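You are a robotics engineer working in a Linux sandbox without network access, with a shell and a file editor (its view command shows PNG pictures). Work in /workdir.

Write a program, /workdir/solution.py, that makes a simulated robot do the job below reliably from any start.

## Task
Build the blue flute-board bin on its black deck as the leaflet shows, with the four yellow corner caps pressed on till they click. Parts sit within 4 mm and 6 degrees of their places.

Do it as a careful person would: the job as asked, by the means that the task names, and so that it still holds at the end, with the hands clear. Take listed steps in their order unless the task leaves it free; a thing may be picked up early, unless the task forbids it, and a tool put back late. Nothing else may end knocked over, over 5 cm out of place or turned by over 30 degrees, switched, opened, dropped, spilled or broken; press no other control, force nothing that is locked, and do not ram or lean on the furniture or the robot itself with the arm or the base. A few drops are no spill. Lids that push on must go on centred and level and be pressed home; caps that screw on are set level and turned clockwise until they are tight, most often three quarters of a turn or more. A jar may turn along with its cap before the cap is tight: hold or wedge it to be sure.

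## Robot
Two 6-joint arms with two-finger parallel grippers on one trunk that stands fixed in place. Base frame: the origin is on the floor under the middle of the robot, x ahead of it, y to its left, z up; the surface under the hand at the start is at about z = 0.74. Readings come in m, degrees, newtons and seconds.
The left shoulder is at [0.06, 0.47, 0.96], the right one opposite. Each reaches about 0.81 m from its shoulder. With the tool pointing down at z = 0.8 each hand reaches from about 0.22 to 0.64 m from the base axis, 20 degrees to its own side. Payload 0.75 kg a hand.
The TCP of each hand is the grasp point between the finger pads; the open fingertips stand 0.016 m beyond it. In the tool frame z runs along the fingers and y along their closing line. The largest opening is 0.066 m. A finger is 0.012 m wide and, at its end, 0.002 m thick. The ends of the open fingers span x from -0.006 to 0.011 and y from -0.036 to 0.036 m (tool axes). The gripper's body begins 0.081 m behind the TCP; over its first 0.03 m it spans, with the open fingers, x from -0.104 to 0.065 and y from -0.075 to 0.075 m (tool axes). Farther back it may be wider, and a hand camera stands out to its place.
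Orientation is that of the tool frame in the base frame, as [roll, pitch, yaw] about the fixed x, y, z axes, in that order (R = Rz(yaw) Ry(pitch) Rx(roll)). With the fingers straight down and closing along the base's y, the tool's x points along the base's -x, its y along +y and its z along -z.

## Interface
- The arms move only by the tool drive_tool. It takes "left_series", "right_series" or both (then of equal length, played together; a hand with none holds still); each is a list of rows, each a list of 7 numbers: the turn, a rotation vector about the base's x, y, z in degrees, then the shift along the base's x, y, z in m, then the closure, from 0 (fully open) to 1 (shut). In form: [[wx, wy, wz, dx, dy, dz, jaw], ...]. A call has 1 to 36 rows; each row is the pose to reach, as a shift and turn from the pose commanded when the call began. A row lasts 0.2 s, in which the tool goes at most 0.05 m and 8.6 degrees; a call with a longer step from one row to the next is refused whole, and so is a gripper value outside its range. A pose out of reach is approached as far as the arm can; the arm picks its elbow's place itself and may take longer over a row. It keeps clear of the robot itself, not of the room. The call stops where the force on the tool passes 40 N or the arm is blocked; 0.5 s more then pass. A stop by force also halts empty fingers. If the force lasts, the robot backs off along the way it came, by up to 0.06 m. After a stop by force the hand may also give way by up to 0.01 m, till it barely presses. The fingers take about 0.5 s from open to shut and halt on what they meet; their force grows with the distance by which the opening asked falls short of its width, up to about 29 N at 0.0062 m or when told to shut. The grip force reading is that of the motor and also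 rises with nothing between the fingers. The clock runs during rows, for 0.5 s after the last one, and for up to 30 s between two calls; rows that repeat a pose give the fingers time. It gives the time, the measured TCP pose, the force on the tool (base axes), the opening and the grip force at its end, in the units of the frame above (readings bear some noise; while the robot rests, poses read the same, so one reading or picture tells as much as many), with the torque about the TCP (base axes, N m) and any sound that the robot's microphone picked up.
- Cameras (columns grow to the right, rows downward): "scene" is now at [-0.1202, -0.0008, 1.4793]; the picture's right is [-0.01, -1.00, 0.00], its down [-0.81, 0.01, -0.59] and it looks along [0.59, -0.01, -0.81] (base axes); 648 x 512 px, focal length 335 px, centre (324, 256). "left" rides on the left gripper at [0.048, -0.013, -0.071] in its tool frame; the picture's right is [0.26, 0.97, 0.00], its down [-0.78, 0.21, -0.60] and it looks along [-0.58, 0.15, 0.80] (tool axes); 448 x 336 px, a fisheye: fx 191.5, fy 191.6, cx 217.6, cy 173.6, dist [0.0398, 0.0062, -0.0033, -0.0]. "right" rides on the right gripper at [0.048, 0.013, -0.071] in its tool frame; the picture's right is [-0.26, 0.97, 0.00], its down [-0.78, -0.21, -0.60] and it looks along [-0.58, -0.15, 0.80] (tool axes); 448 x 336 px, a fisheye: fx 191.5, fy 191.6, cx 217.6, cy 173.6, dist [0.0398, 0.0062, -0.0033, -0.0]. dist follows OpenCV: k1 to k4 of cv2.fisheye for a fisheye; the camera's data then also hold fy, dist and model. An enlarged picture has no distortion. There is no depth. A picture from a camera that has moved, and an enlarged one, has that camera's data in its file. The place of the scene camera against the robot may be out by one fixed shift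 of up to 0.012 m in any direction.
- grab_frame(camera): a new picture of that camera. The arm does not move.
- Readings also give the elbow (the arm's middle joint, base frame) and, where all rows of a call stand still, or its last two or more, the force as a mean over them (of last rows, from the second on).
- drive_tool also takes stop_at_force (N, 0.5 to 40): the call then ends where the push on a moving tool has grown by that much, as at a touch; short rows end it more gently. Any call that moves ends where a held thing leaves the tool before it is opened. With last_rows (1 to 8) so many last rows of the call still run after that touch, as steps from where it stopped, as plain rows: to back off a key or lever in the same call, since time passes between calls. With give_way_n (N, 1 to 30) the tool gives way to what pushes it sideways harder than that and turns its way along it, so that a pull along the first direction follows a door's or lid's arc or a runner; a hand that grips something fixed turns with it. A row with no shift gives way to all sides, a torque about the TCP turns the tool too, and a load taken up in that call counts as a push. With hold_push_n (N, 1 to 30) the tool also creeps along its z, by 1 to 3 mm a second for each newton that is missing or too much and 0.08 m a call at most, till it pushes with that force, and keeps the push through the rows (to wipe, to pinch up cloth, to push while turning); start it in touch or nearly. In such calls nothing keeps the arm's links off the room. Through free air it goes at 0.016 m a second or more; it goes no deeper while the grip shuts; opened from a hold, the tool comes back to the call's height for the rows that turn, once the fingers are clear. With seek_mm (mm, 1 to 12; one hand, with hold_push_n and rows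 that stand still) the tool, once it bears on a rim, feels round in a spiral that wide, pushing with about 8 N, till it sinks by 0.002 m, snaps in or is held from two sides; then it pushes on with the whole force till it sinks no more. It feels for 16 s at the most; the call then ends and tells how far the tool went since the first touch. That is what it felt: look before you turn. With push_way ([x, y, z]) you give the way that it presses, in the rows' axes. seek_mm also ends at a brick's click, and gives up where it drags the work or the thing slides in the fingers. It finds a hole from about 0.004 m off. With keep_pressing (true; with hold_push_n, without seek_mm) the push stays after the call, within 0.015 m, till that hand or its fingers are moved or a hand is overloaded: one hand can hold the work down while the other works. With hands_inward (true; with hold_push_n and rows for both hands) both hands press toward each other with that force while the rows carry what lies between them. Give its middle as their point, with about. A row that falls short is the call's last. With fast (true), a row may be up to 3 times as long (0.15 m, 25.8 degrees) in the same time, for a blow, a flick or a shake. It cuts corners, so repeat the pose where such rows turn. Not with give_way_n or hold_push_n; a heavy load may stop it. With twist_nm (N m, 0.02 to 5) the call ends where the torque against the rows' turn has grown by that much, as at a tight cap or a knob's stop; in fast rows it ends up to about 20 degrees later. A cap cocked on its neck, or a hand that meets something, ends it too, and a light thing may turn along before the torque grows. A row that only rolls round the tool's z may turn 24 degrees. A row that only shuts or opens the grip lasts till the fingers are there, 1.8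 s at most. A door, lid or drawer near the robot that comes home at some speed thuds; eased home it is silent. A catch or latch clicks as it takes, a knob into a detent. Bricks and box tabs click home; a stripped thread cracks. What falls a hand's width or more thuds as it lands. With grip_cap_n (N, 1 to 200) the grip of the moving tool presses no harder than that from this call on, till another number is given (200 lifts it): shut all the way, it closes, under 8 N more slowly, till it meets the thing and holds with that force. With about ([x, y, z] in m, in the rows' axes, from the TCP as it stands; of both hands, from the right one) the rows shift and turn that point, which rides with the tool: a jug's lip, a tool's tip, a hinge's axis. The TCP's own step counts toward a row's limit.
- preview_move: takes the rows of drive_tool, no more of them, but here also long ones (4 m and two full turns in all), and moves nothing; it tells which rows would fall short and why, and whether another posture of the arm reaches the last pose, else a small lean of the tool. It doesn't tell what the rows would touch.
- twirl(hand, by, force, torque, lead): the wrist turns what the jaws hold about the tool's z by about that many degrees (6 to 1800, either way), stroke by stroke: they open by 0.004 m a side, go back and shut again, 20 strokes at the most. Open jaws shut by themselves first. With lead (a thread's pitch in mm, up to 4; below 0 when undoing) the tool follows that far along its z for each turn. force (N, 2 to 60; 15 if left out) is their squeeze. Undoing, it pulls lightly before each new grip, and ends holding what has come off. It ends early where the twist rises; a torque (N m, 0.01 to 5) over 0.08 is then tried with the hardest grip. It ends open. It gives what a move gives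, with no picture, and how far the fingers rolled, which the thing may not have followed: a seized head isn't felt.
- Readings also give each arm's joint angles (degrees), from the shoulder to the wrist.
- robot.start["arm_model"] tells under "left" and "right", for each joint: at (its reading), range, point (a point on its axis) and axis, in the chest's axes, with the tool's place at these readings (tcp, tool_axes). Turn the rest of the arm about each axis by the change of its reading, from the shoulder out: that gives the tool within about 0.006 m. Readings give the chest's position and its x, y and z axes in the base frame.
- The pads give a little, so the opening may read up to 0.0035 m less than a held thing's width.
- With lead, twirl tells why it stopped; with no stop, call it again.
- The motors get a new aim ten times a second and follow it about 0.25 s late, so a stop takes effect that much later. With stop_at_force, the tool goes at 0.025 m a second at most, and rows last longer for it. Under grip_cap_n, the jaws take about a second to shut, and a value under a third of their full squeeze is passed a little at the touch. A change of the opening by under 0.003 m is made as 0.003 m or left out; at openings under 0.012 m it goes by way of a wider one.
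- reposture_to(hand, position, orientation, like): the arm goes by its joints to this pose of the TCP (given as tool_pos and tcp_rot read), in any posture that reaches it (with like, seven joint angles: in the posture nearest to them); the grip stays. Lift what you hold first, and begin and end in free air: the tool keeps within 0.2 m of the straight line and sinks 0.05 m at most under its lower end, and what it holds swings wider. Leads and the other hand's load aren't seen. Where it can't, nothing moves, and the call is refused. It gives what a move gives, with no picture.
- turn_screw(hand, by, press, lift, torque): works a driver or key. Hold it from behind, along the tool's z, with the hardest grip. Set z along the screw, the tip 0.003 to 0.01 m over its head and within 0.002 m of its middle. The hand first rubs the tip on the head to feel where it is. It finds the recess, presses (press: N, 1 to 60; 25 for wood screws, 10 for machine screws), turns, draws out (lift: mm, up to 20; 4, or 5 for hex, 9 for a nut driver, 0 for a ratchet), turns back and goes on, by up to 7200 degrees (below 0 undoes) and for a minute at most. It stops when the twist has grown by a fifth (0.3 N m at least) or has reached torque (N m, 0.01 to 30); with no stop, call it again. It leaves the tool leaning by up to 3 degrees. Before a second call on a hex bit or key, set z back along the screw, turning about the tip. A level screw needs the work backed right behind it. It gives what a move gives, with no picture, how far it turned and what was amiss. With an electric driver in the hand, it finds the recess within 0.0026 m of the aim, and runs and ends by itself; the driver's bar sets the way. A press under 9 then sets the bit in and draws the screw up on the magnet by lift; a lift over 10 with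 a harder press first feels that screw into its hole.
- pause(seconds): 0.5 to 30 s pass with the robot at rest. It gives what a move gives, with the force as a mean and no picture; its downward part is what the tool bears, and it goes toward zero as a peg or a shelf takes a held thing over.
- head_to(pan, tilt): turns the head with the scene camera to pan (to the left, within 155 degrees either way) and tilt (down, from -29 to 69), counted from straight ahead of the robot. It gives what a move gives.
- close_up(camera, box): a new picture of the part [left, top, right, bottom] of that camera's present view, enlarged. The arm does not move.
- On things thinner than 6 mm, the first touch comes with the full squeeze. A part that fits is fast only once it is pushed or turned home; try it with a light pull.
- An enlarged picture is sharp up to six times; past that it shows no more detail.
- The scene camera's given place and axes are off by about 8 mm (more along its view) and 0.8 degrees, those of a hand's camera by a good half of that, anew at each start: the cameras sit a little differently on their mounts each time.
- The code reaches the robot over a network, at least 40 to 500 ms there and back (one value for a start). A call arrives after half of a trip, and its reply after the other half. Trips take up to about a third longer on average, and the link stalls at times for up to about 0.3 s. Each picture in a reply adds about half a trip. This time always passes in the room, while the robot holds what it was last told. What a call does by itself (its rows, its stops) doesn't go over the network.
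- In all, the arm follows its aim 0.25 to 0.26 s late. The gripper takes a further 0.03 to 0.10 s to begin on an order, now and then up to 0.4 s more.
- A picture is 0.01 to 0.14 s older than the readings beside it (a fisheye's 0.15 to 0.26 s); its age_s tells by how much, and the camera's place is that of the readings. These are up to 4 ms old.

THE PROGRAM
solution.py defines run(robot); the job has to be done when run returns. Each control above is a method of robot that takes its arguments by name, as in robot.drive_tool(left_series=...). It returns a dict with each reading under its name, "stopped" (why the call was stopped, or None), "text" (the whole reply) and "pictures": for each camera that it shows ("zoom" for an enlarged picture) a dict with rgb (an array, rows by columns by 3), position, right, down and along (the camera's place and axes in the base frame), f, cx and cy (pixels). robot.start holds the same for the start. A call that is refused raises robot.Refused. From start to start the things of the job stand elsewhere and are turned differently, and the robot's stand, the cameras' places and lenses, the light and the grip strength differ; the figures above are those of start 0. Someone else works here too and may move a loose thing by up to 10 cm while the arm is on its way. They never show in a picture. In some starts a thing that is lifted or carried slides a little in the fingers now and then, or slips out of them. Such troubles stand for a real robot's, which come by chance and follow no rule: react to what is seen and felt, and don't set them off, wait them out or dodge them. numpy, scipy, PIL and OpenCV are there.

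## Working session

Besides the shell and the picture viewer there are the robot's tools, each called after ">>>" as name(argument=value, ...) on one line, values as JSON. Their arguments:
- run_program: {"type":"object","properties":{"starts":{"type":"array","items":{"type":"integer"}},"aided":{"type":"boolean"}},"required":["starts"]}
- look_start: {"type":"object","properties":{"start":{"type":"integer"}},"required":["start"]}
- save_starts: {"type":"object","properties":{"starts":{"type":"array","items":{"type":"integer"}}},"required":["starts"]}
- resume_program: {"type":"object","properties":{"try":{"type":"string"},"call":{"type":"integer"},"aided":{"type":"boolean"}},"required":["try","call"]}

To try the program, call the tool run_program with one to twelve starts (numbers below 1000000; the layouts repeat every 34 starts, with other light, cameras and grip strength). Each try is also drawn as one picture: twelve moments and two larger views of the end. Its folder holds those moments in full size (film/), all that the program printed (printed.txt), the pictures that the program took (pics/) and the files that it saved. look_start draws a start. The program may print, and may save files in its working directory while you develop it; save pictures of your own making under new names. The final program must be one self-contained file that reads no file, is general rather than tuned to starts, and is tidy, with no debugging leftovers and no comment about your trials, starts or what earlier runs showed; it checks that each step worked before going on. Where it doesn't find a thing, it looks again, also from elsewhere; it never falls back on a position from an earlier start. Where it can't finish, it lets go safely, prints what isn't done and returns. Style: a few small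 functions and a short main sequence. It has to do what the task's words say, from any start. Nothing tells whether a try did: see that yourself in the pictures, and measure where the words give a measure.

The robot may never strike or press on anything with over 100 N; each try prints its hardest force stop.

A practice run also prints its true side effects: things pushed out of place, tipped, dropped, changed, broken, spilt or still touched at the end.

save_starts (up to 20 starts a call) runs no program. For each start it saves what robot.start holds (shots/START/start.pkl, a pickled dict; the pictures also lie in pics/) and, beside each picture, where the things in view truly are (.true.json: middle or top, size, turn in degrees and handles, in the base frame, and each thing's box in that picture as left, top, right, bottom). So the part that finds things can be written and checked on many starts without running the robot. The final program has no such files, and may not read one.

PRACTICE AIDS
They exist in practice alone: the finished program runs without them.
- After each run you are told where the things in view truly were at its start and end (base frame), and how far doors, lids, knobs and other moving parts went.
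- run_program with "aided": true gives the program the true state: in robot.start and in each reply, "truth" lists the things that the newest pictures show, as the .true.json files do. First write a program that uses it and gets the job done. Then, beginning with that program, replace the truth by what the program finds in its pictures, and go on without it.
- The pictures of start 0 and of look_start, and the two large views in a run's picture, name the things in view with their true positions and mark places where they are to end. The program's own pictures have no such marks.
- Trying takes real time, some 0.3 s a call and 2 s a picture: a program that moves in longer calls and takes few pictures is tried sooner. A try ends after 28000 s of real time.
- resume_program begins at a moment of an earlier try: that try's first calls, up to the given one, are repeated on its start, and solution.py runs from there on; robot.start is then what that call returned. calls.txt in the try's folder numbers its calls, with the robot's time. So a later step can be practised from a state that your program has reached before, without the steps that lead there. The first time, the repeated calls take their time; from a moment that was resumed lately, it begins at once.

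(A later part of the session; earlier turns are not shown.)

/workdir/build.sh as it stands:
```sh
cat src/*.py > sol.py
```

```bash
cd /workdir; cat src/h_handling.py src/i_main.py
```

```text
# ---------------------------------------------------------------- handling

HAND_DOUBT, FIRST_DOUBT, MOUNT_DOUBT = (3, 3, 3, 1, 1, 1), (15, 15, 12, 4, 4, 4), (4, 4, 8, 0.5, 0.5, 0.5)
HELD_DOUBT, SEATED_DOUBT = (3, 0.7, 3, 0.8, 3, 0.8), (0.2, 0.2, 0.3, 0.5, 0.5, 0.3)
SEEN, WELL_SEEN = 0.42, 0.6


def calibrate(arm):
    """Finds how the hand's camera sits from the fingers in its picture, over a background that shows them."""
    nominal = arm.camera.local
    arm.anchor()
    for step in (0, 50, 50, 50):
        arm.move(shift(y=step * np.sign(arm.shoulder[1])) @ arm.hand.T)
        matches = arm.rig.fit([arm.rig.picture(arm.camera)], arm.fingers, {arm.camera: MOUNT_DOUBT}, 12)
        if all(share(matches, finger) > 0.5 for finger in arm.fingers):
            return
        arm.camera.local = nominal


def get_bearings(arm):
    """Finds where the hand truly is from all that its camera sees; returns that picture.

    The readings of a hand that leans far over are farther out, so the scene camera looks at its fingers as well.
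    """
    rig, starts, tried = arm.rig, [arm.hand.local, arm.reading], []
    pictures, bodies = [rig.picture(arm.camera)], [thing for thing in rig.things if not rig.holder(thing)]
    if arm.hand.T[2, 2] > -0.6:
        pictures.append(rig.picture(rig.scene, corners_of(*arm.fingers), 20))
        bodies += arm.fingers
        starts += list(arm.reading @ pose(turn=5 * np.vstack([np.eye(3), -np.eye(3)])))
    for arm.hand.local in starts:
        matches = [rig.fit(pictures, bodies, {arm.hand: FIRST_DOUBT}, reach) for reach in (30, 10)][-1]
        tried.append((share(matches, *bodies), len(tried), arm.hand.local))
    rig.accept({arm.hand: max(tried)[2]})
    return pictures[0]


def between_jaws(T):
    """What the shut jaws leave of a small pose in the tool's axes: a slide and a turn along their faces."""
    return pose(T[:3, 3] * [1, 0, 1], turn_between(np.eye(4), T) * [0, 1, 0])


def find_ends(rig, pictures, part, slides):
    """A long part that has slid lengthwise still lies on its old edges, so these slides are tried; gives how far it is."""
    here, tried = part.local, []
    doubt = np.r_[0.3 + np.ptp(slides[:, :3, 3], axis=0) / len(slides) / 2, 0.1, 0.1, 0.1]
    for slide in (np.eye(4), *slides):
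        part.local = here @ slide
        hits, count = rig.fit(pictures, [part], {part: doubt})[part]
        tried.append((2 * hits - count * (1 if tried else 0.9), -len(tried), part.local))
    _, number, best = max(tried)
    part.local = best if number else here
    return norm((part.local - here)[:3, 3])


def look(arm, groups, spots, reach=0, others=(), also=()):
    """Measures the hand, what it holds and some groups of things in close views of the spots; each group must show."""
    rig, bodies = arm.rig, [*itertools.chain(*groups), *others]
    pictures = [rig.picture(arm.camera), rig.picture(arm.camera, spots), rig.picture(rig.scene, spots)]
    posts = [post for post in rig.seated(POST) if post in bodies]
    rig.accept({arm.grip: between_jaws(arm.grip.local), **{post: post.seat for post in posts}})
    free = {arm.hand: HAND_DOUBT, (rig.holder(bodies[0]) or arm).hand: HAND_DOUBT, arm.grip: HELD_DOUBT,
            **doubts(rig, bodies), **dict.fromkeys(posts, SEATED_DOUBT), **dict(also)}
    if reach > 4 and bodies[0].kind is POST and rig.holder(bodies[0]):
        find_ends(rig, pictures[:2], bodies[0], shift(z=range(-36, 0, 4)))
    best = before = {body: body.local for body in free}
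    best_share = SEEN
    for wide, more in ((reach, 1), (10, 2), (25, 4)):
        matches = rig.fit(pictures, bodies, {body: [d * more if d >= 1 else d for d in free[body]] for body in free}, wide)
        least = min(share(matches, *group) for group in groups)
        if least > best_share:
            best, best_share = {body: body.local for body in free}, least + 0.1
        rig.accept(before)
        if least > WELL_SEEN:
            break
    rig.accept(best)
    if best is before:
        raise Trouble(f'the {min(groups, key=lambda group: share(matches, *group))[0].name} is not where it was')
    if reach > 4 and bodies[0].kind.proper is CHANNEL and find_ends(rig, pictures, bodies[0], shift(range(-90, 91, 15))) > 10:
        raise Trouble('the channel has slid')


def travel(arm, T):
    """Goes up, across and down, so that the fingers and what they hold clear everything."""
    if norm(arm.clear(arm.hand.T) - arm.hand.T) > 3:
        arm.move(arm.clear(arm.hand.T))
    arm.anchor()
    arm.follow(arm.swing(arm.clear(T)))
    arm.move(T)


def park(arm):
    side = np.sign(arm.shoulder[1])
    rest = placed(grip_pose(-20 * side), (250, 400 * side, 1130))
    if norm(rest - arm.hand.T) > 20:
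        travel(arm, rest)


def look_around(rig):
    """Seeks the things that are missing with the hands' cameras, from one place after another."""
    for (x, y, towards), arm in itertools.product([(330, 220, -100), (480, 260, -45), (310, 420, -70)], rig.arms[::-1]):
        if missing(rig) and not rig.on(arm.grip):
            side = np.sign(arm.shoulder[1])
            arm.open_to(OPENING)
            travel(arm, placed(grip_pose(towards * side), (x, y * side, 980)))
            find_missing(rig, TopView([get_bearings(arm)]))
            park(arm)


def grip(arm, part, grasp, tilt=0):
    """Comes down on a part, looking again as it nears, and shuts the fingers on it.

    Where the arm is too short to come straight, it comes with a tilt and tips the part toward itself on its foot.
    """
    rig, approach = arm.rig, tilted(grasp, tilt, grasp[2, 3])
    rig.failed.append(Way(arm, part, grasp, None, 0))
    group = rig.on(rig.deck) if part.rides_on(rig.deck) else [part]
    near = [thing for thing in rig.things if thing not in group and norm((thing.T - part.T)[:2, 3]) < 250]
    spots = apply(part.T @ grasp, box((-45, 45), (-30, 30), (-15, 45)))
    arm.open_to(part.kind.width + 20)
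    travel(arm, arm.clear(part.T @ shift(z=60) @ approach))
    get_bearings(arm)
    look(arm, [group], spots, 8, near)
    for height in (30, 0):
        arm.settle(part.T @ shift(z=height) @ approach, 1.5)
        look(arm, [group], spots, 5 * (height > 0), near)
    arm.settle(part.T @ tilted(grasp, tilt * HAND / (HAND + grasp[2, 3]), 0), 1)
    arm.open_to(0)
    arm.grip.local = np.eye(4)
    if abs(arm.opening - part.kind.width + 1) > 2.5:
        raise Trouble(f'the {part.name} is not between the fingers')


def let_go(arm, kind):
    arm.open_to(kind.width + 18)
    arm.move(shift(z=40) @ arm.hand.T, 12)


def carry_to(arm, part, T):
    """Where the hand must be for the part to be at T."""
    return T @ inv(part.T) @ arm.hand.T


def attach(arm, part, grasp):
    part.parent, part.seat, part.local = arm.grip, None, between_jaws(inv(arm.hand.T) @ part.T @ grasp) @ inv(grasp)


def take(way):
    """Grips a part and draws it up. A loose one that is not found is forgotten, so that it is sought anew."""
    arm, part = way.arm, way.part
    try:
        grip(arm, part, way.grasp, way.tilt)
    except Trouble:
        if not part.parent:
            arm.rig.things.remove(part)
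        raise
    attach(arm, part, way.grasp)
    arm.move(carry_to(arm, part, part.T @ shift(z=45)), 8)
    look(arm, [[part]], corners_of(part), 6)


def turn_over(giver, part):
    """Passes a fallen part to the other hand, which takes it by its top; the hand that is left empty draws back."""
    way, fallen = way_across(giver, part), part.kind
    travel(giver, carry_to(giver, part, way.seat @ inv(fallen.rest)))
    get_bearings(giver)
    part.become(fallen.proper, part.local @ fallen.rest)
    empty = way.arm
    try:
        grip(way.arm, part, way.grasp)
        attach(way.arm, part, way.grasp)
        empty = giver
    except Trouble:
        part.become(fallen, part.local @ inv(fallen.rest))
        raise
    finally:
        empty.open_to(fallen.width + 18)
        empty.move(empty.hand.T @ shift(z=-70), 12)
        park(empty)


def lay_down(arm, part, spot):
    travel(arm, carry_to(arm, part, spot @ shift(z=40)))
    get_bearings(arm)
    arm.move(carry_to(arm, part, spot @ shift(z=8)), 4, free=False)
    arm.move(carry_to(arm, part, spot @ shift(z=-6)), 2, free=False)
    part.parent, part.local = None, spot
    let_go(arm, part.kind)


def place_of(rig, seat):
    """Where a seat on the deck is, shifted as the tops of the posts beside it lean."""
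    beside = [post for post in rig.seated(POST) if norm((post.seat - seat)[:2, 3]) < 110]
    leans = [(post.local - post.seat)[:2] @ [0, 0, 112, 1] for post in beside]
    return rig.deck.T @ shift(*np.mean(leans or [(0, 0)], 0)) @ seat


def over(arm, part, seat, height):
    return carry_to(arm, part, place_of(arm.rig, seat) @ shift(z=height))


def offset(arm, part, seat, reach=0):
    """How far each corner of a held part's foot is from where it belongs, in the seat's axes."""
    rig, foot = arm.rig, part.kind.foot
    spots = np.vstack([apply(part.T, foot), apply(rig.deck.T @ seat @ shift(z=part.kind.gates[0]), foot)])
    look(arm, [[part], rig.on(rig.deck)], spots, reach)
    return apply(inv(place_of(rig, seat)) @ part.T, foot) - foot


def lower(arm, part, seat, gate):
    """Lowers a part into a gate, sliding off an end that catches; tells whether it has entered."""
    arm.move(over(arm, part, seat, max(gate - 8, 2)), 2, free=False)
    heights = offset(arm, part, seat)[:, 2]
    if heights.min() + 3 < gate - 3 < heights.max():
        aside = -4 * np.sign(part.kind.foot[heights.argmax(), 0]) * part.T[:3, 0] * [1, 1, 0]
        arm.move(shift(*aside) @ arm.hand.T, 1, free=False)
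        arm.move(shift(z=-8) @ arm.hand.T, 2, free=False)
        heights = offset(arm, part, seat)[:, 2]
    return heights.max() < gate - 3


def engage(arm, part, seat, gate):
    """Lines a held part up just above a gate, by sight, till it enters."""
    for attempt in range(10):
        arm.move(over(arm, part, seat, gate + 20), 15)
        arm.move(over(arm, part, seat, gate + 4), 2)
        if abs(offset(arm, part, seat)[:, :2]).max() < 0.8 + 0.15 * attempt and lower(arm, part, seat, gate):
            return
    raise Trouble(f'the {part.name} does not enter its seat')


def push_home(arm, part, seat):
    """Slides an entered part down and presses till it is seen to be home or, if it is a cap, till it clicks."""
    if (inv(arm.rig.deck.T @ seat) @ part.T)[2, 3] > 8:
        arm.move(over(arm, part, seat, 3), 5, free=False)
    for force, allowed in ((10, 2), (15, 2.5), (20, 3), (26, 4), (32, 6)):
        arm.press(force)
        if arm.rig.clicked if part.kind is CAP else offset(arm, part, seat, 4)[:, 2].max() < allowed:
            return
    raise Trouble(f'the {part.name} does not go home')


def check_seated(arm, part):
    """Measures a part that has been let go in its seat; one that stands off it counts as not set."""
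    rig, corners = arm.rig, part.shape.corners
    look(arm, [[part], [t for t in rig.on(rig.deck) if t is not part]], corners_of(part), also={part: (1.5, 1.5, 3, 1, 1, 1)})
    misses = apply(part.local, corners) - apply(part.seat, corners)
    if max(*abs(misses[:, 2]), norm(misses.mean(0))) > 3 and part.kind is not CAP:
        part.seat = None
        raise Trouble(f'the {part.name} stands off its seat')
    part.local = part.seat


def insert(arm, part, seat):
    rig = arm.rig
    travel(arm, arm.clear(over(arm, part, seat, part.kind.gates[0] + 35)))
    get_bearings(arm)
    offset(arm, part, seat, 8)
    rig.clicked = False
    for gate in part.kind.gates:
        engage(arm, part, seat, gate)
    push_home(arm, part, seat)
    part.parent, part.local, part.seat = rig.deck, seat, seat
    let_go(arm, part.kind)
    check_seated(arm, part)


def drag(way, path):
    """Slides the deck along a path by one of its handles."""
    arm, deck = way.arm, way.arm.rig.deck
    grip(arm, way.part, way.grasp)
    held = inv(deck.T) @ arm.hand.T
    joints = np.array([arm.joints, *(arm.joints_for(T @ held) for T in path[1:])])
    joints[1:-1] = (joints[:-2] + joints[1:-1] + joints[2:]) / 3
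    arm.follow([a + (b - a) * t for a, b in zip(joints, joints[1:]) for t in (1 / 3, 2 / 3, 1)], free=False)
    arm.press(5)
    T = arm.hand.T @ inv(held)
    deck.local = on_table(*T[:2, 3], heading(T[:3, 0]))
    let_go(arm, way.part.kind)


# ---------------------------------------------------------------- the job

def open_seats(rig):
    """The kind of part that is next, and its seats that are still empty."""
    for kind, seats in STEPS:
        seats = [seat for seat in seats if all(norm((seat - part.seat)[:3, 3]) > 4 for part in rig.seated(kind))]
        if seats:
            return kind, seats
    return None, []


def put_away(rig, kinds):
    """Lays down what the hands hold of these kinds, and finds it anew as it then lies."""
    for part in [part for part in rig.things if rig.holder(part) and part.kind.proper in kinds]:
        rig.holder(part).grip.local = np.eye(4)
        way = way_aside(rig, part, rig.deck.T[None])
        if way:
            lay_down(way.arm, part, way.seat)
            rig.things.remove(part)
            take_stock(rig)


def advance(rig, kind, seats):
    """Sets one part, or moves the deck or a small part in its way so that one can be set."""
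    put_away(rig, (CHANNEL, CAP))
    ways = ways_to(rig, kind, seats)
    if not ways:
        look_around(rig)
        raise Trouble(f'no {kind.name} can be taken')
    way, cost = best_way(rig, ways, rig.deck.T)
    handle, path = best_drag(rig, ways) if not way or cost > min(way.cost for way in ways) + 1.5 else (None, None)
    if not handle:
        if not rig.holder(way.part):
            take(way)
        return insert(way.arm, way.part, way.seat) if way.part.kind is kind else turn_over(way.arm, way.part)
    for part in in_the_way(rig, path):
        aside = way_aside(rig, part, path)
        if aside and not rig.on(aside.arm.grip):
            take(aside)
            return lay_down(aside.arm, part, aside.seat)
    return drag(handle, path)


def back_off(rig):
    """After trouble, each hand keeps a part that it still holds and opens on anything else."""
    for arm in rig.arms:
        for part in rig.on(arm.grip):
            if arm.opening < part.kind.width - 3:
                rig.things.remove(part)
        if not rig.on(arm.grip):
            arm.open_to(arm.opening + 15 * (arm.closure == 1))


def take_stock(rig):
    first = rig.floor is None
    for arm in rig.arms:
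        park(arm)
    survey(rig)
    if first:
        look_around(rig)
    return open_seats(rig)


def give_up(rig):
    """Sets down what the hands hold, takes them clear and tells what is left to do."""
    with suppress(Trouble, rig.robot.Refused):
        put_away(rig, [kind for kind, _ in STEPS])
        for arm in rig.arms:
            park(arm)
    left = [f'{len(seats) - len(rig.seated(kind))} {kind.name}' for kind, seats in STEPS if len(seats) > len(rig.seated(kind))]
    print('Not finished. Still to be set:', ', '.join(left))


def run(robot):
    rig, troubles = Rig(robot), 0
    for arm in rig.arms:
        calibrate(arm)
    for _ in range(80):
        try:
            kind, seats = take_stock(rig)
            if not seats:
                return print('The bin is built.')
            advance(rig, kind, seats)
            troubles, rig.failed = 0, []
        except (Trouble, robot.Refused) as trouble:
            print('Trouble:', trouble)
            back_off(rig)
            troubles += 1
            if troubles == 5:
                break
    give_up(rig)
```

```bash
cd /workdir; cat trace_run.py; cat ed.py; ls runs
```

```text
"""runs sol.run with logging; resumes when RESUME is set"""
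import os
os.environ['OMP_NUM_THREADS']=os.environ['OPENBLAS_NUM_THREADS']='1'
import sys,time,traceback,numpy as np,cv2,sol as S,dbg,off
from dbg import log
cv2.setNumThreads(1)
def v6(T): return np.r_[T[:3,3],S.turn_between(np.eye(4),T)].round(1).tolist()
def flat(T): return '(%.0f,%.0f,%.0f)'%(*T[:2,3],S.heading(T[:3,0]))
def wrap(name,before=None,after=None):
    f=getattr(S,name)
    def g(*a,**k):
        if before: before(*a,**k)
        r=f(*a,**k)
        if after: after(r,*a,**k)
        return r
    setattr(S,name,g)
def way(w): return '%s %s %s lean %.0f head %.0f tilt %d cost %.1f'%(w.arm.side,w.part.name,flat(w.part.T),S.arccos(-w.grasp[2,2]),S.heading(-(w.part.T@w.grasp)[:3,0]),w.tilt,w.cost)
def check(rig):
    """compares the model with the truth, when aided"""
    tr=rig.robot.truth
    if not tr: return
    bad=[]; T=[(t,b) for t in tr for b in off.things_of([t])]; pairs=[]
    for t,b in T:
        c=[m for m in rig.things if m.shape is b.shape]
        if c: pairs.append((t,b,min(c,key=lambda m:S.norm(S.apply(m.T,m.shape.middle)-1000*np.array(t['centre'])))))
        else: bad.append('missing '+b.name)
    P=np.array([S.apply(m.T,m.shape.middle) for t,b,m in pairs]); Q=1000*np.array([t['centre'] for t,b,m in pairs]); ok=S.norm(P-Q,axis=1)<45
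    for _ in range(3):
        R=S.Rotation.align_vectors((Q[ok]-Q[ok].mean(0))*[1,1,0],(P[ok]-P[ok].mean(0))*[1,1,0])[0]; E=R.apply(P-P[ok].mean(0))+Q[ok].mean(0)-Q; E[:,2]=P[:,2]-Q[:,2]; d=S.norm(E,axis=1); ok=d<max(5,np.median(d)*2)
    yaw=R.as_rotvec(degrees=True)[2]
    for (t,b,m),e in zip(pairs,E):
        per={S.POST:360,S.CAP:1}.get(b.kind,180); a=(S.heading(m.T[:3,0])+yaw-t['yaw']+per/2)%per-per/2
        if S.norm(e)>4 or abs(a)>4 or t.get('tilt',0)>2: bad.append('%s%s e%s a%.0f tilt%s'%(b.name,flat(b.T),e.round().tolist(),a,t.get('tilt')))
    if bad: log('  DIFFERS',bad)
def trace():
    wrap('survey',lambda rig:dbg.keep(S,rig),lambda r,rig:check(rig))
    wrap('take',lambda w:log('TAKE',way(w)))
    wrap('drag',lambda w,p:log('DRAG',way(w),flat(p[0]),'->',flat(p[-1]),len(p)))
    wrap('lay_down',lambda arm,part,spot:log('LAY',part.name,flat(spot)))
    wrap('insert',lambda arm,part,seat:log('INSERT',part.name,flat(seat),'joints',arm.joints_for(S.over(arm,part,seat,0)).round().astype(int).tolist()))
    wrap('offset',None,lambda r,arm,part,seat,*a:log('  offset',v6(S.inv(S.place_of(arm.rig,seat))@part.T),'grip',v6(arm.grip.local)[::2],'lean',v6(S.inv(arm.rig.deck.T@seat)@S.place_of(arm.rig,seat))[:2],'Fz',arm.force[2]))
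    wrap('find_posture',None,lambda r,rig,p:log('POSTURE',p.name,flat(p.T),p.kind.width,p.kind is p.kind.proper))
    wrap('way_across',None,lambda w,g,p:log('ACROSS',w.arm.side,'cost %.1f'%w.cost,v6(w.seat)))
    wrap('let_go',lambda arm,kind:None)
    k0=S.look
    def look(arm,groups,*a,**k):
        k0(arm,groups,*a,**k)
        for p in k.get('also',()): log('  seated',v6(S.inv(p.seat)@p.local))
    S.look=look
    f0=S.Arm.follow
    def follow(self,path,*a,**k):
        f0(self,path,*a,**k)
        if os.path.exists('/workdir/v/JOINTS'): log('    E',(path[-1]-self.joints).round(2),'mm',(self.reading-self.forward(path[-1])[2])[:3,3].round(1))
    S.Arm.follow=follow
    p0=S.Arm.press; F=[]; y0=S.Arm.play
    def play(self,c,*a,**k):
        q=self.joints; r=y0(self,c,*a,**k); F.append(self.force.tolist())
        if os.path.exists('/workdir/v/JOINTS'): log('    J moved',(self.joints-q).round(2),'lead',(self.inverse(self.command)-self.joints).round(2),'learnt',self.learnt[:,:3].round(2).tolist(),'F',self.force)
        return r
    S.Arm.play=play
    def press(self,f): z=self.hand.T[2,3]; p0(self,f); log('  press',f,'sank %.1f'%(z-self.hand.T[2,3]),'F',F[-2],'opening %.1f'%self.opening)
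    S.Arm.press=press
    t0=S.Trouble.__init__
    def init(self,*a): t0(self,*a); log('TROUBLE',*a)
    S.Trouble.__init__=init
def run(robot,resume=None):
    trace()
    if resume:
        robot,rig=dbg.resume(S,robot,*resume); S.Rig.__new__=lambda *a:rig; S.Rig.__init__=lambda *a:None; S.calibrate=lambda a:None
    else: robot=dbg.hook(S,robot)
    if os.path.exists('/workdir/v/HOOK.py'): exec(open('/workdir/v/HOOK.py').read(),dict(globals(),robot=robot))
    if os.path.exists('/workdir/v/STOP'):
        n=[int(open('/workdir/v/STOP').read())]; a0=S.advance
        def advance(*a):
            n[0]-=1
            try: a0(*a)
            finally:
                if n[0]<=0: raise SystemExit
        S.advance=advance
    try: S.run(robot)
    except SystemExit: pass
    except Exception: log(traceback.format_exc()); raise
def sub(f,a,b,n=1):
    f=f if '.' in f else [p for p in __import__('glob').glob('src/%s_*.py'%f)][0]
    s=open(f).read(); assert a in s,(f,a); open(f,'w').write(s.replace(a,b,n))
def cut(f,a,b,new):
    """replaces from the text a up to (not including) the text b; b None is the end"""
    f=f if '.' in f else [p for p in __import__('glob').glob('src/%s_*.py'%f)][0]
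    s=open(f).read(); i=s.index(a); j=len(s) if b is None else s.index(b,i); open(f,'w').write(s[:i]+new+s[j:])
002_start1
003_start1
004_start2
005_start2
006_start2
007_start3
008_start2
009_start2
010_start2
011_start2
012_start2
013_start2
014_start2
015_start2
015_start5
016_start17
016_start2
017_start1
017_start2
018_start0
018_start1
018_start12
018_start16
018_start17
018_start18
018_start19
018_start3
018_start5
018_start6
018_start8
018_start9
019_start1
019_start2
020_start2
021_start2
022_start2
023_start2
024_start2
025_start2
026_start2
027_start2
028_start0
028_start1
028_start3
028_start5
029_start0
029_start17
029_start2
029_start3
029_start6
029_start9
030_start17
031_start12
031_start15
031_start4
031_start7
031_start8
031_start9
032_start6
033_start6
034_start39
034_start44
034_start45
034_start47
034_start48
034_start50
034_start52
034_start53
034_start6
034_start8
035_start52
036_start52
037_start52
038_start52
039_start12
039_start45
039_start47
039_start5
039_start52
039_start8
040_start35
040_start36
040_start37
040_start45
040_start47
040_start52
041_start36
```

```bash
cd /workdir; sh build.sh; python -c "import sol"; cat dbg.py
```

```text
"""development helpers: logging, overlays, recording of fits, truth"""
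import os,sys,time,pickle,io,numpy as np,cv2
np.set_printoptions(linewidth=200,suppress=True,precision=2)
LOG=[None]; N=[0]; P=[0]; CALLS=[0]; T0=time.time()
def log(*a):
    if LOG[0] is None: LOG[0]=open('log.txt','a',buffering=1)
    print('[%d %ds]'%(CALLS[0],time.time()-T0),*a,file=LOG[0])
def overlay(S,pic,bodies,solids,scale=1.5):
    im=cv2.resize(pic.rgb,None,fx=scale,fy=scale,interpolation=cv2.INTER_CUBIC); im=(255*(im/255.)**0.75).astype(np.uint8)
    e=S.Edges(pic,bodies,solids,False)
    if len(e.owner):
        f,s=e.contrasts(0); ok=((abs(f)<.8)&(s>.15)).any(1)
        for p,o in zip(e.pixels,ok): cv2.circle(im,tuple(((p+.5)*scale*16-8).astype(int)),13,(0,255,0) if o else (255,0,0),-1,cv2.LINE_AA,4)
    return im
def row(ims):
    H=max(i.shape[0] for i in ims); return np.hstack([np.pad(i,((0,H-i.shape[0]),(0,0),(0,0))) for i in ims])
def shapes(S):
    out={}
    for k,v in vars(S).items():
        if isinstance(v,S.Shape): out[k]=v
        elif isinstance(v,S.Kind): out[k+'.shape']=v.shape
    out['F0'],out['F1']=S.FINGERS
    return out
def dump(S,name,pictures,bodies,free,solids,reach):
    names={id(v):k for k,v in shapes(S).items()}; order=[]
    def ix(b):
        if b is None: return None
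        if not any(b is o for o in order): ix(b.parent); order.append(b)
        return [b is o for o in order].index(True)
    rec=dict(pictures=[(ix(p.camera),p.info) for p in pictures],bodies=[ix(b) for b in bodies],free=[(ix(b),d) for b,d in free.items()],solids=[ix(b) for b in solids],reach=reach)
    rec['tree']=[(b.name,names.get(id(b.shape)),b.colour,b.local,ix(b.parent),{k:v for k,v in vars(b).items() if k in ('gains',)}) for b in order]
    pickle.dump(rec,open(name,'wb'))
def load(S,name):
    rec=pickle.load(open(name,'rb')); sh=shapes(S); B=[]; run=os.path.dirname(os.path.dirname(name))
    for n,s,c,l,p,x in rec['tree']: b=S.Body(n,sh.get(s),c,l,None if p is None else B[p]); vars(b).update(x); B.append(b)
    files=sorted((f for f in os.listdir(run+'/pics') if f.endswith('.png') and not f.startswith('000_')),key=lambda f:int(f.split('_')[0]))
    pics=[S.Picture(B[c],dict(d,rgb=cv2.imread(os.path.join(run,'pics',d['file'] if isinstance(d['file'],str) else files[d['file']]))[...,::-1].copy())) for c,d in rec['pictures']]
    return pics,[B[k] for k in rec['bodies']],{B[k]:d for k,d in rec['free']},[B[k] for k in rec['solids']],rec['reach']
def delta(S,A,B): D=S.inv(A)@B; return np.r_[D[:3,3],S.turn_between(np.eye(4),D)]
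def hook(S,robot):
    f0=S.fit; p0=S.Picture.__init__; os.makedirs('ov',exist_ok=True)
    for k,d in robot.start.get('pictures',{}).items(): d['file']='000_%s.png'%k
    def init(self,camera,data): p0(self,camera,data); self.info={k:v for k,v in data.items() if k!='rgb'}
    S.Picture.__init__=init
    def fit(pictures,bodies,free,solids,reach=0):
        name='%03d'%N[0]; N[0]+=1; dump(S,'ov/%s.pkl'%name,pictures,bodies,free,solids,reach)
        before={b:b.local for b in free}; t=time.time(); r=f0(pictures,bodies,free,solids,reach); t=time.time()-t
        short=lambda b:b.name.split()[-1]
        if not(len(bodies)==1 and list(free)==list(bodies)): log('fit#%s %.1fs'%(name,t),' '.join('%s=%.2f'%(short(b)[:2],S.share(r,b)) for b in r),'|',' '.join('%s[%s]'%(short(b),' '.join('%.1f'%v for v in delta(S,before[b],b.local))) for b in free if abs(delta(S,before[b],b.local)).max()>0.7))
        return r
    S.fit=fit
    class R:
        start=robot.start; Refused=robot.Refused; truth=None
        def __getattr__(s,k):
            def call(**a):
                CALLS[0]+=1; o=getattr(robot,k)(**a)
                for c,d in (o.get('pictures') or {}).items(): d['file']=P[0]; P[0]+=1
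                if o.get('truth'): R.truth=o['truth']
                if k in ('drive_tool','reposture_to'):
                    known=('stops so far','t:','left_','right_','left joints','right joints','chest','head')
                    extra=[l[:150] for l in o['text'].split('\n') if not l.startswith(known)]
                    if extra: log('  says',extra)
                return o
            return call
    return R()
def named(S):
    out=shapes(S); out.update({k:v for k,v in vars(S).items() if isinstance(v,S.Kind)}); return out
def keep(S,rig):
    names={id(v):k for k,v in named(S).items()}; names[id(rig.robot)]='robot'
    class Pk(pickle.Pickler):
        def persistent_id(s,o): return names.get(id(o))
    for c in (rig.scene,rig.left.camera,rig.right.camera): c.first.masks={}
    Pk(open('state_%d.pkl'%CALLS[0],'wb')).dump(rig); log('SURVEY')
def resume(S,robot,run,call):
    import glob
    robot=hook(S,robot); CALLS[0]=call; names=named(S); names['robot']=robot
    class Un(pickle.Unpickler):
        def persistent_load(s,k): return names[k]
    rig=Un(open(glob.glob('/workdir/runs/%s*/state_%d.pkl'%(run,call))[0],'rb')).load()
    if not hasattr(rig,'platform'): rig.platform=S.Body('platform',S.PLATFORM,'black')
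    for a in rig.arms: a.learnt=np.zeros((2,6)) if a.learnt.ndim==1 else a.learnt; a.solids=sorted(a.solids,key=lambda b:b.name!='link')
    rig.failed=getattr(rig,'failed',[])
    return robot,rig
```

>>> resume_program(try="040_start36", call=738, aided=true)

```text
start 36: the program ran to its end; ended at 971 s after 142 calls; force stops 0; side effects: none; picture: runs/042_start36/film.png
truly, at the start (base frame, m): bin deck middle [0.449, 0.019, 0.754], turned 85.0 degrees; grooved corner post middle [0.48, -0.224, 0.806], turned -119.0 degrees; grooved corner post middle [0.454, -0.272, 0.806], turned -29.0 degrees; grooved corner post middle [0.427, -0.32, 0.806], turned -119.0 degrees; grooved corner post middle [0.4, -0.368, 0.806], turned -29.0 degrees; long bin wall middle [0.485, 0.31, 0.791], turned -58.0 degrees; edge channel middle [0.621, -0.188, 0.748], turned -91.0 degrees; long bin wall middle [0.527, 0.337, 0.791], turned -58.0 degrees; edge channel middle [0.241, -0.347, 0.748], turned 97.0 degrees; short bin wall middle [0.358, 0.23, 0.793], turned -58.0 degrees; short bin wall middle [0.401, 0.256, 0.793], turned -58.0 degrees; short bin wall middle [0.443, 0.283, 0.793], turned -58.0 degrees; corner cap middle [0.548, -0.147, 0.748], turned -173.0 degrees; corner cap middle [0.225, -0.071, 0.748], turned -163.0 degrees; corner cap middle [0.289, -0.131, 0.748], turned 161.0 degrees; corner cap middle [0.37, -0.141, 0.748], turned -24.0 degrees
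truly, at the end (base frame, m): bin deck middle [0.375, 0.043, 0.754], turned -155.0 degrees; grooved corner post middle [0.314, -0.063, 0.806], turned 25.0 degrees; grooved corner post middle [0.496, 0.022, 0.806], turned 115.0 degrees; grooved corner post middle [0.255, 0.064, 0.806], turned -65.0 degrees; grooved corner post middle [0.436, 0.149, 0.806], turned -155.0 degrees; long bin wall middle [0.345, 0.106, 0.811], turned 25.0 degrees; edge channel middle [0.347, 0.107, 0.85], turned -155.0 degrees; long bin wall middle [0.405, -0.02, 0.811], turned 25.0 degrees; edge channel middle [0.241, -0.347, 0.748], turned 97.0 degrees; short bin wall middle [0.375, 0.044, 0.791], turned -65.0 degrees; short bin wall middle [0.466, 0.085, 0.813], turned -65.0 degrees; short bin wall middle [0.285, 0.0, 0.813], turned -65.0 degrees; corner cap middle [0.548, -0.147, 0.748], turned -173.0 degrees; corner cap middle [0.225, -0.071, 0.748], turned -163.0 degrees; corner cap middle [0.289, -0.131, 0.748], turned 161.0 degrees; corner cap middle [0.37, -0.141, 0.748], turned -24.0 degrees
```

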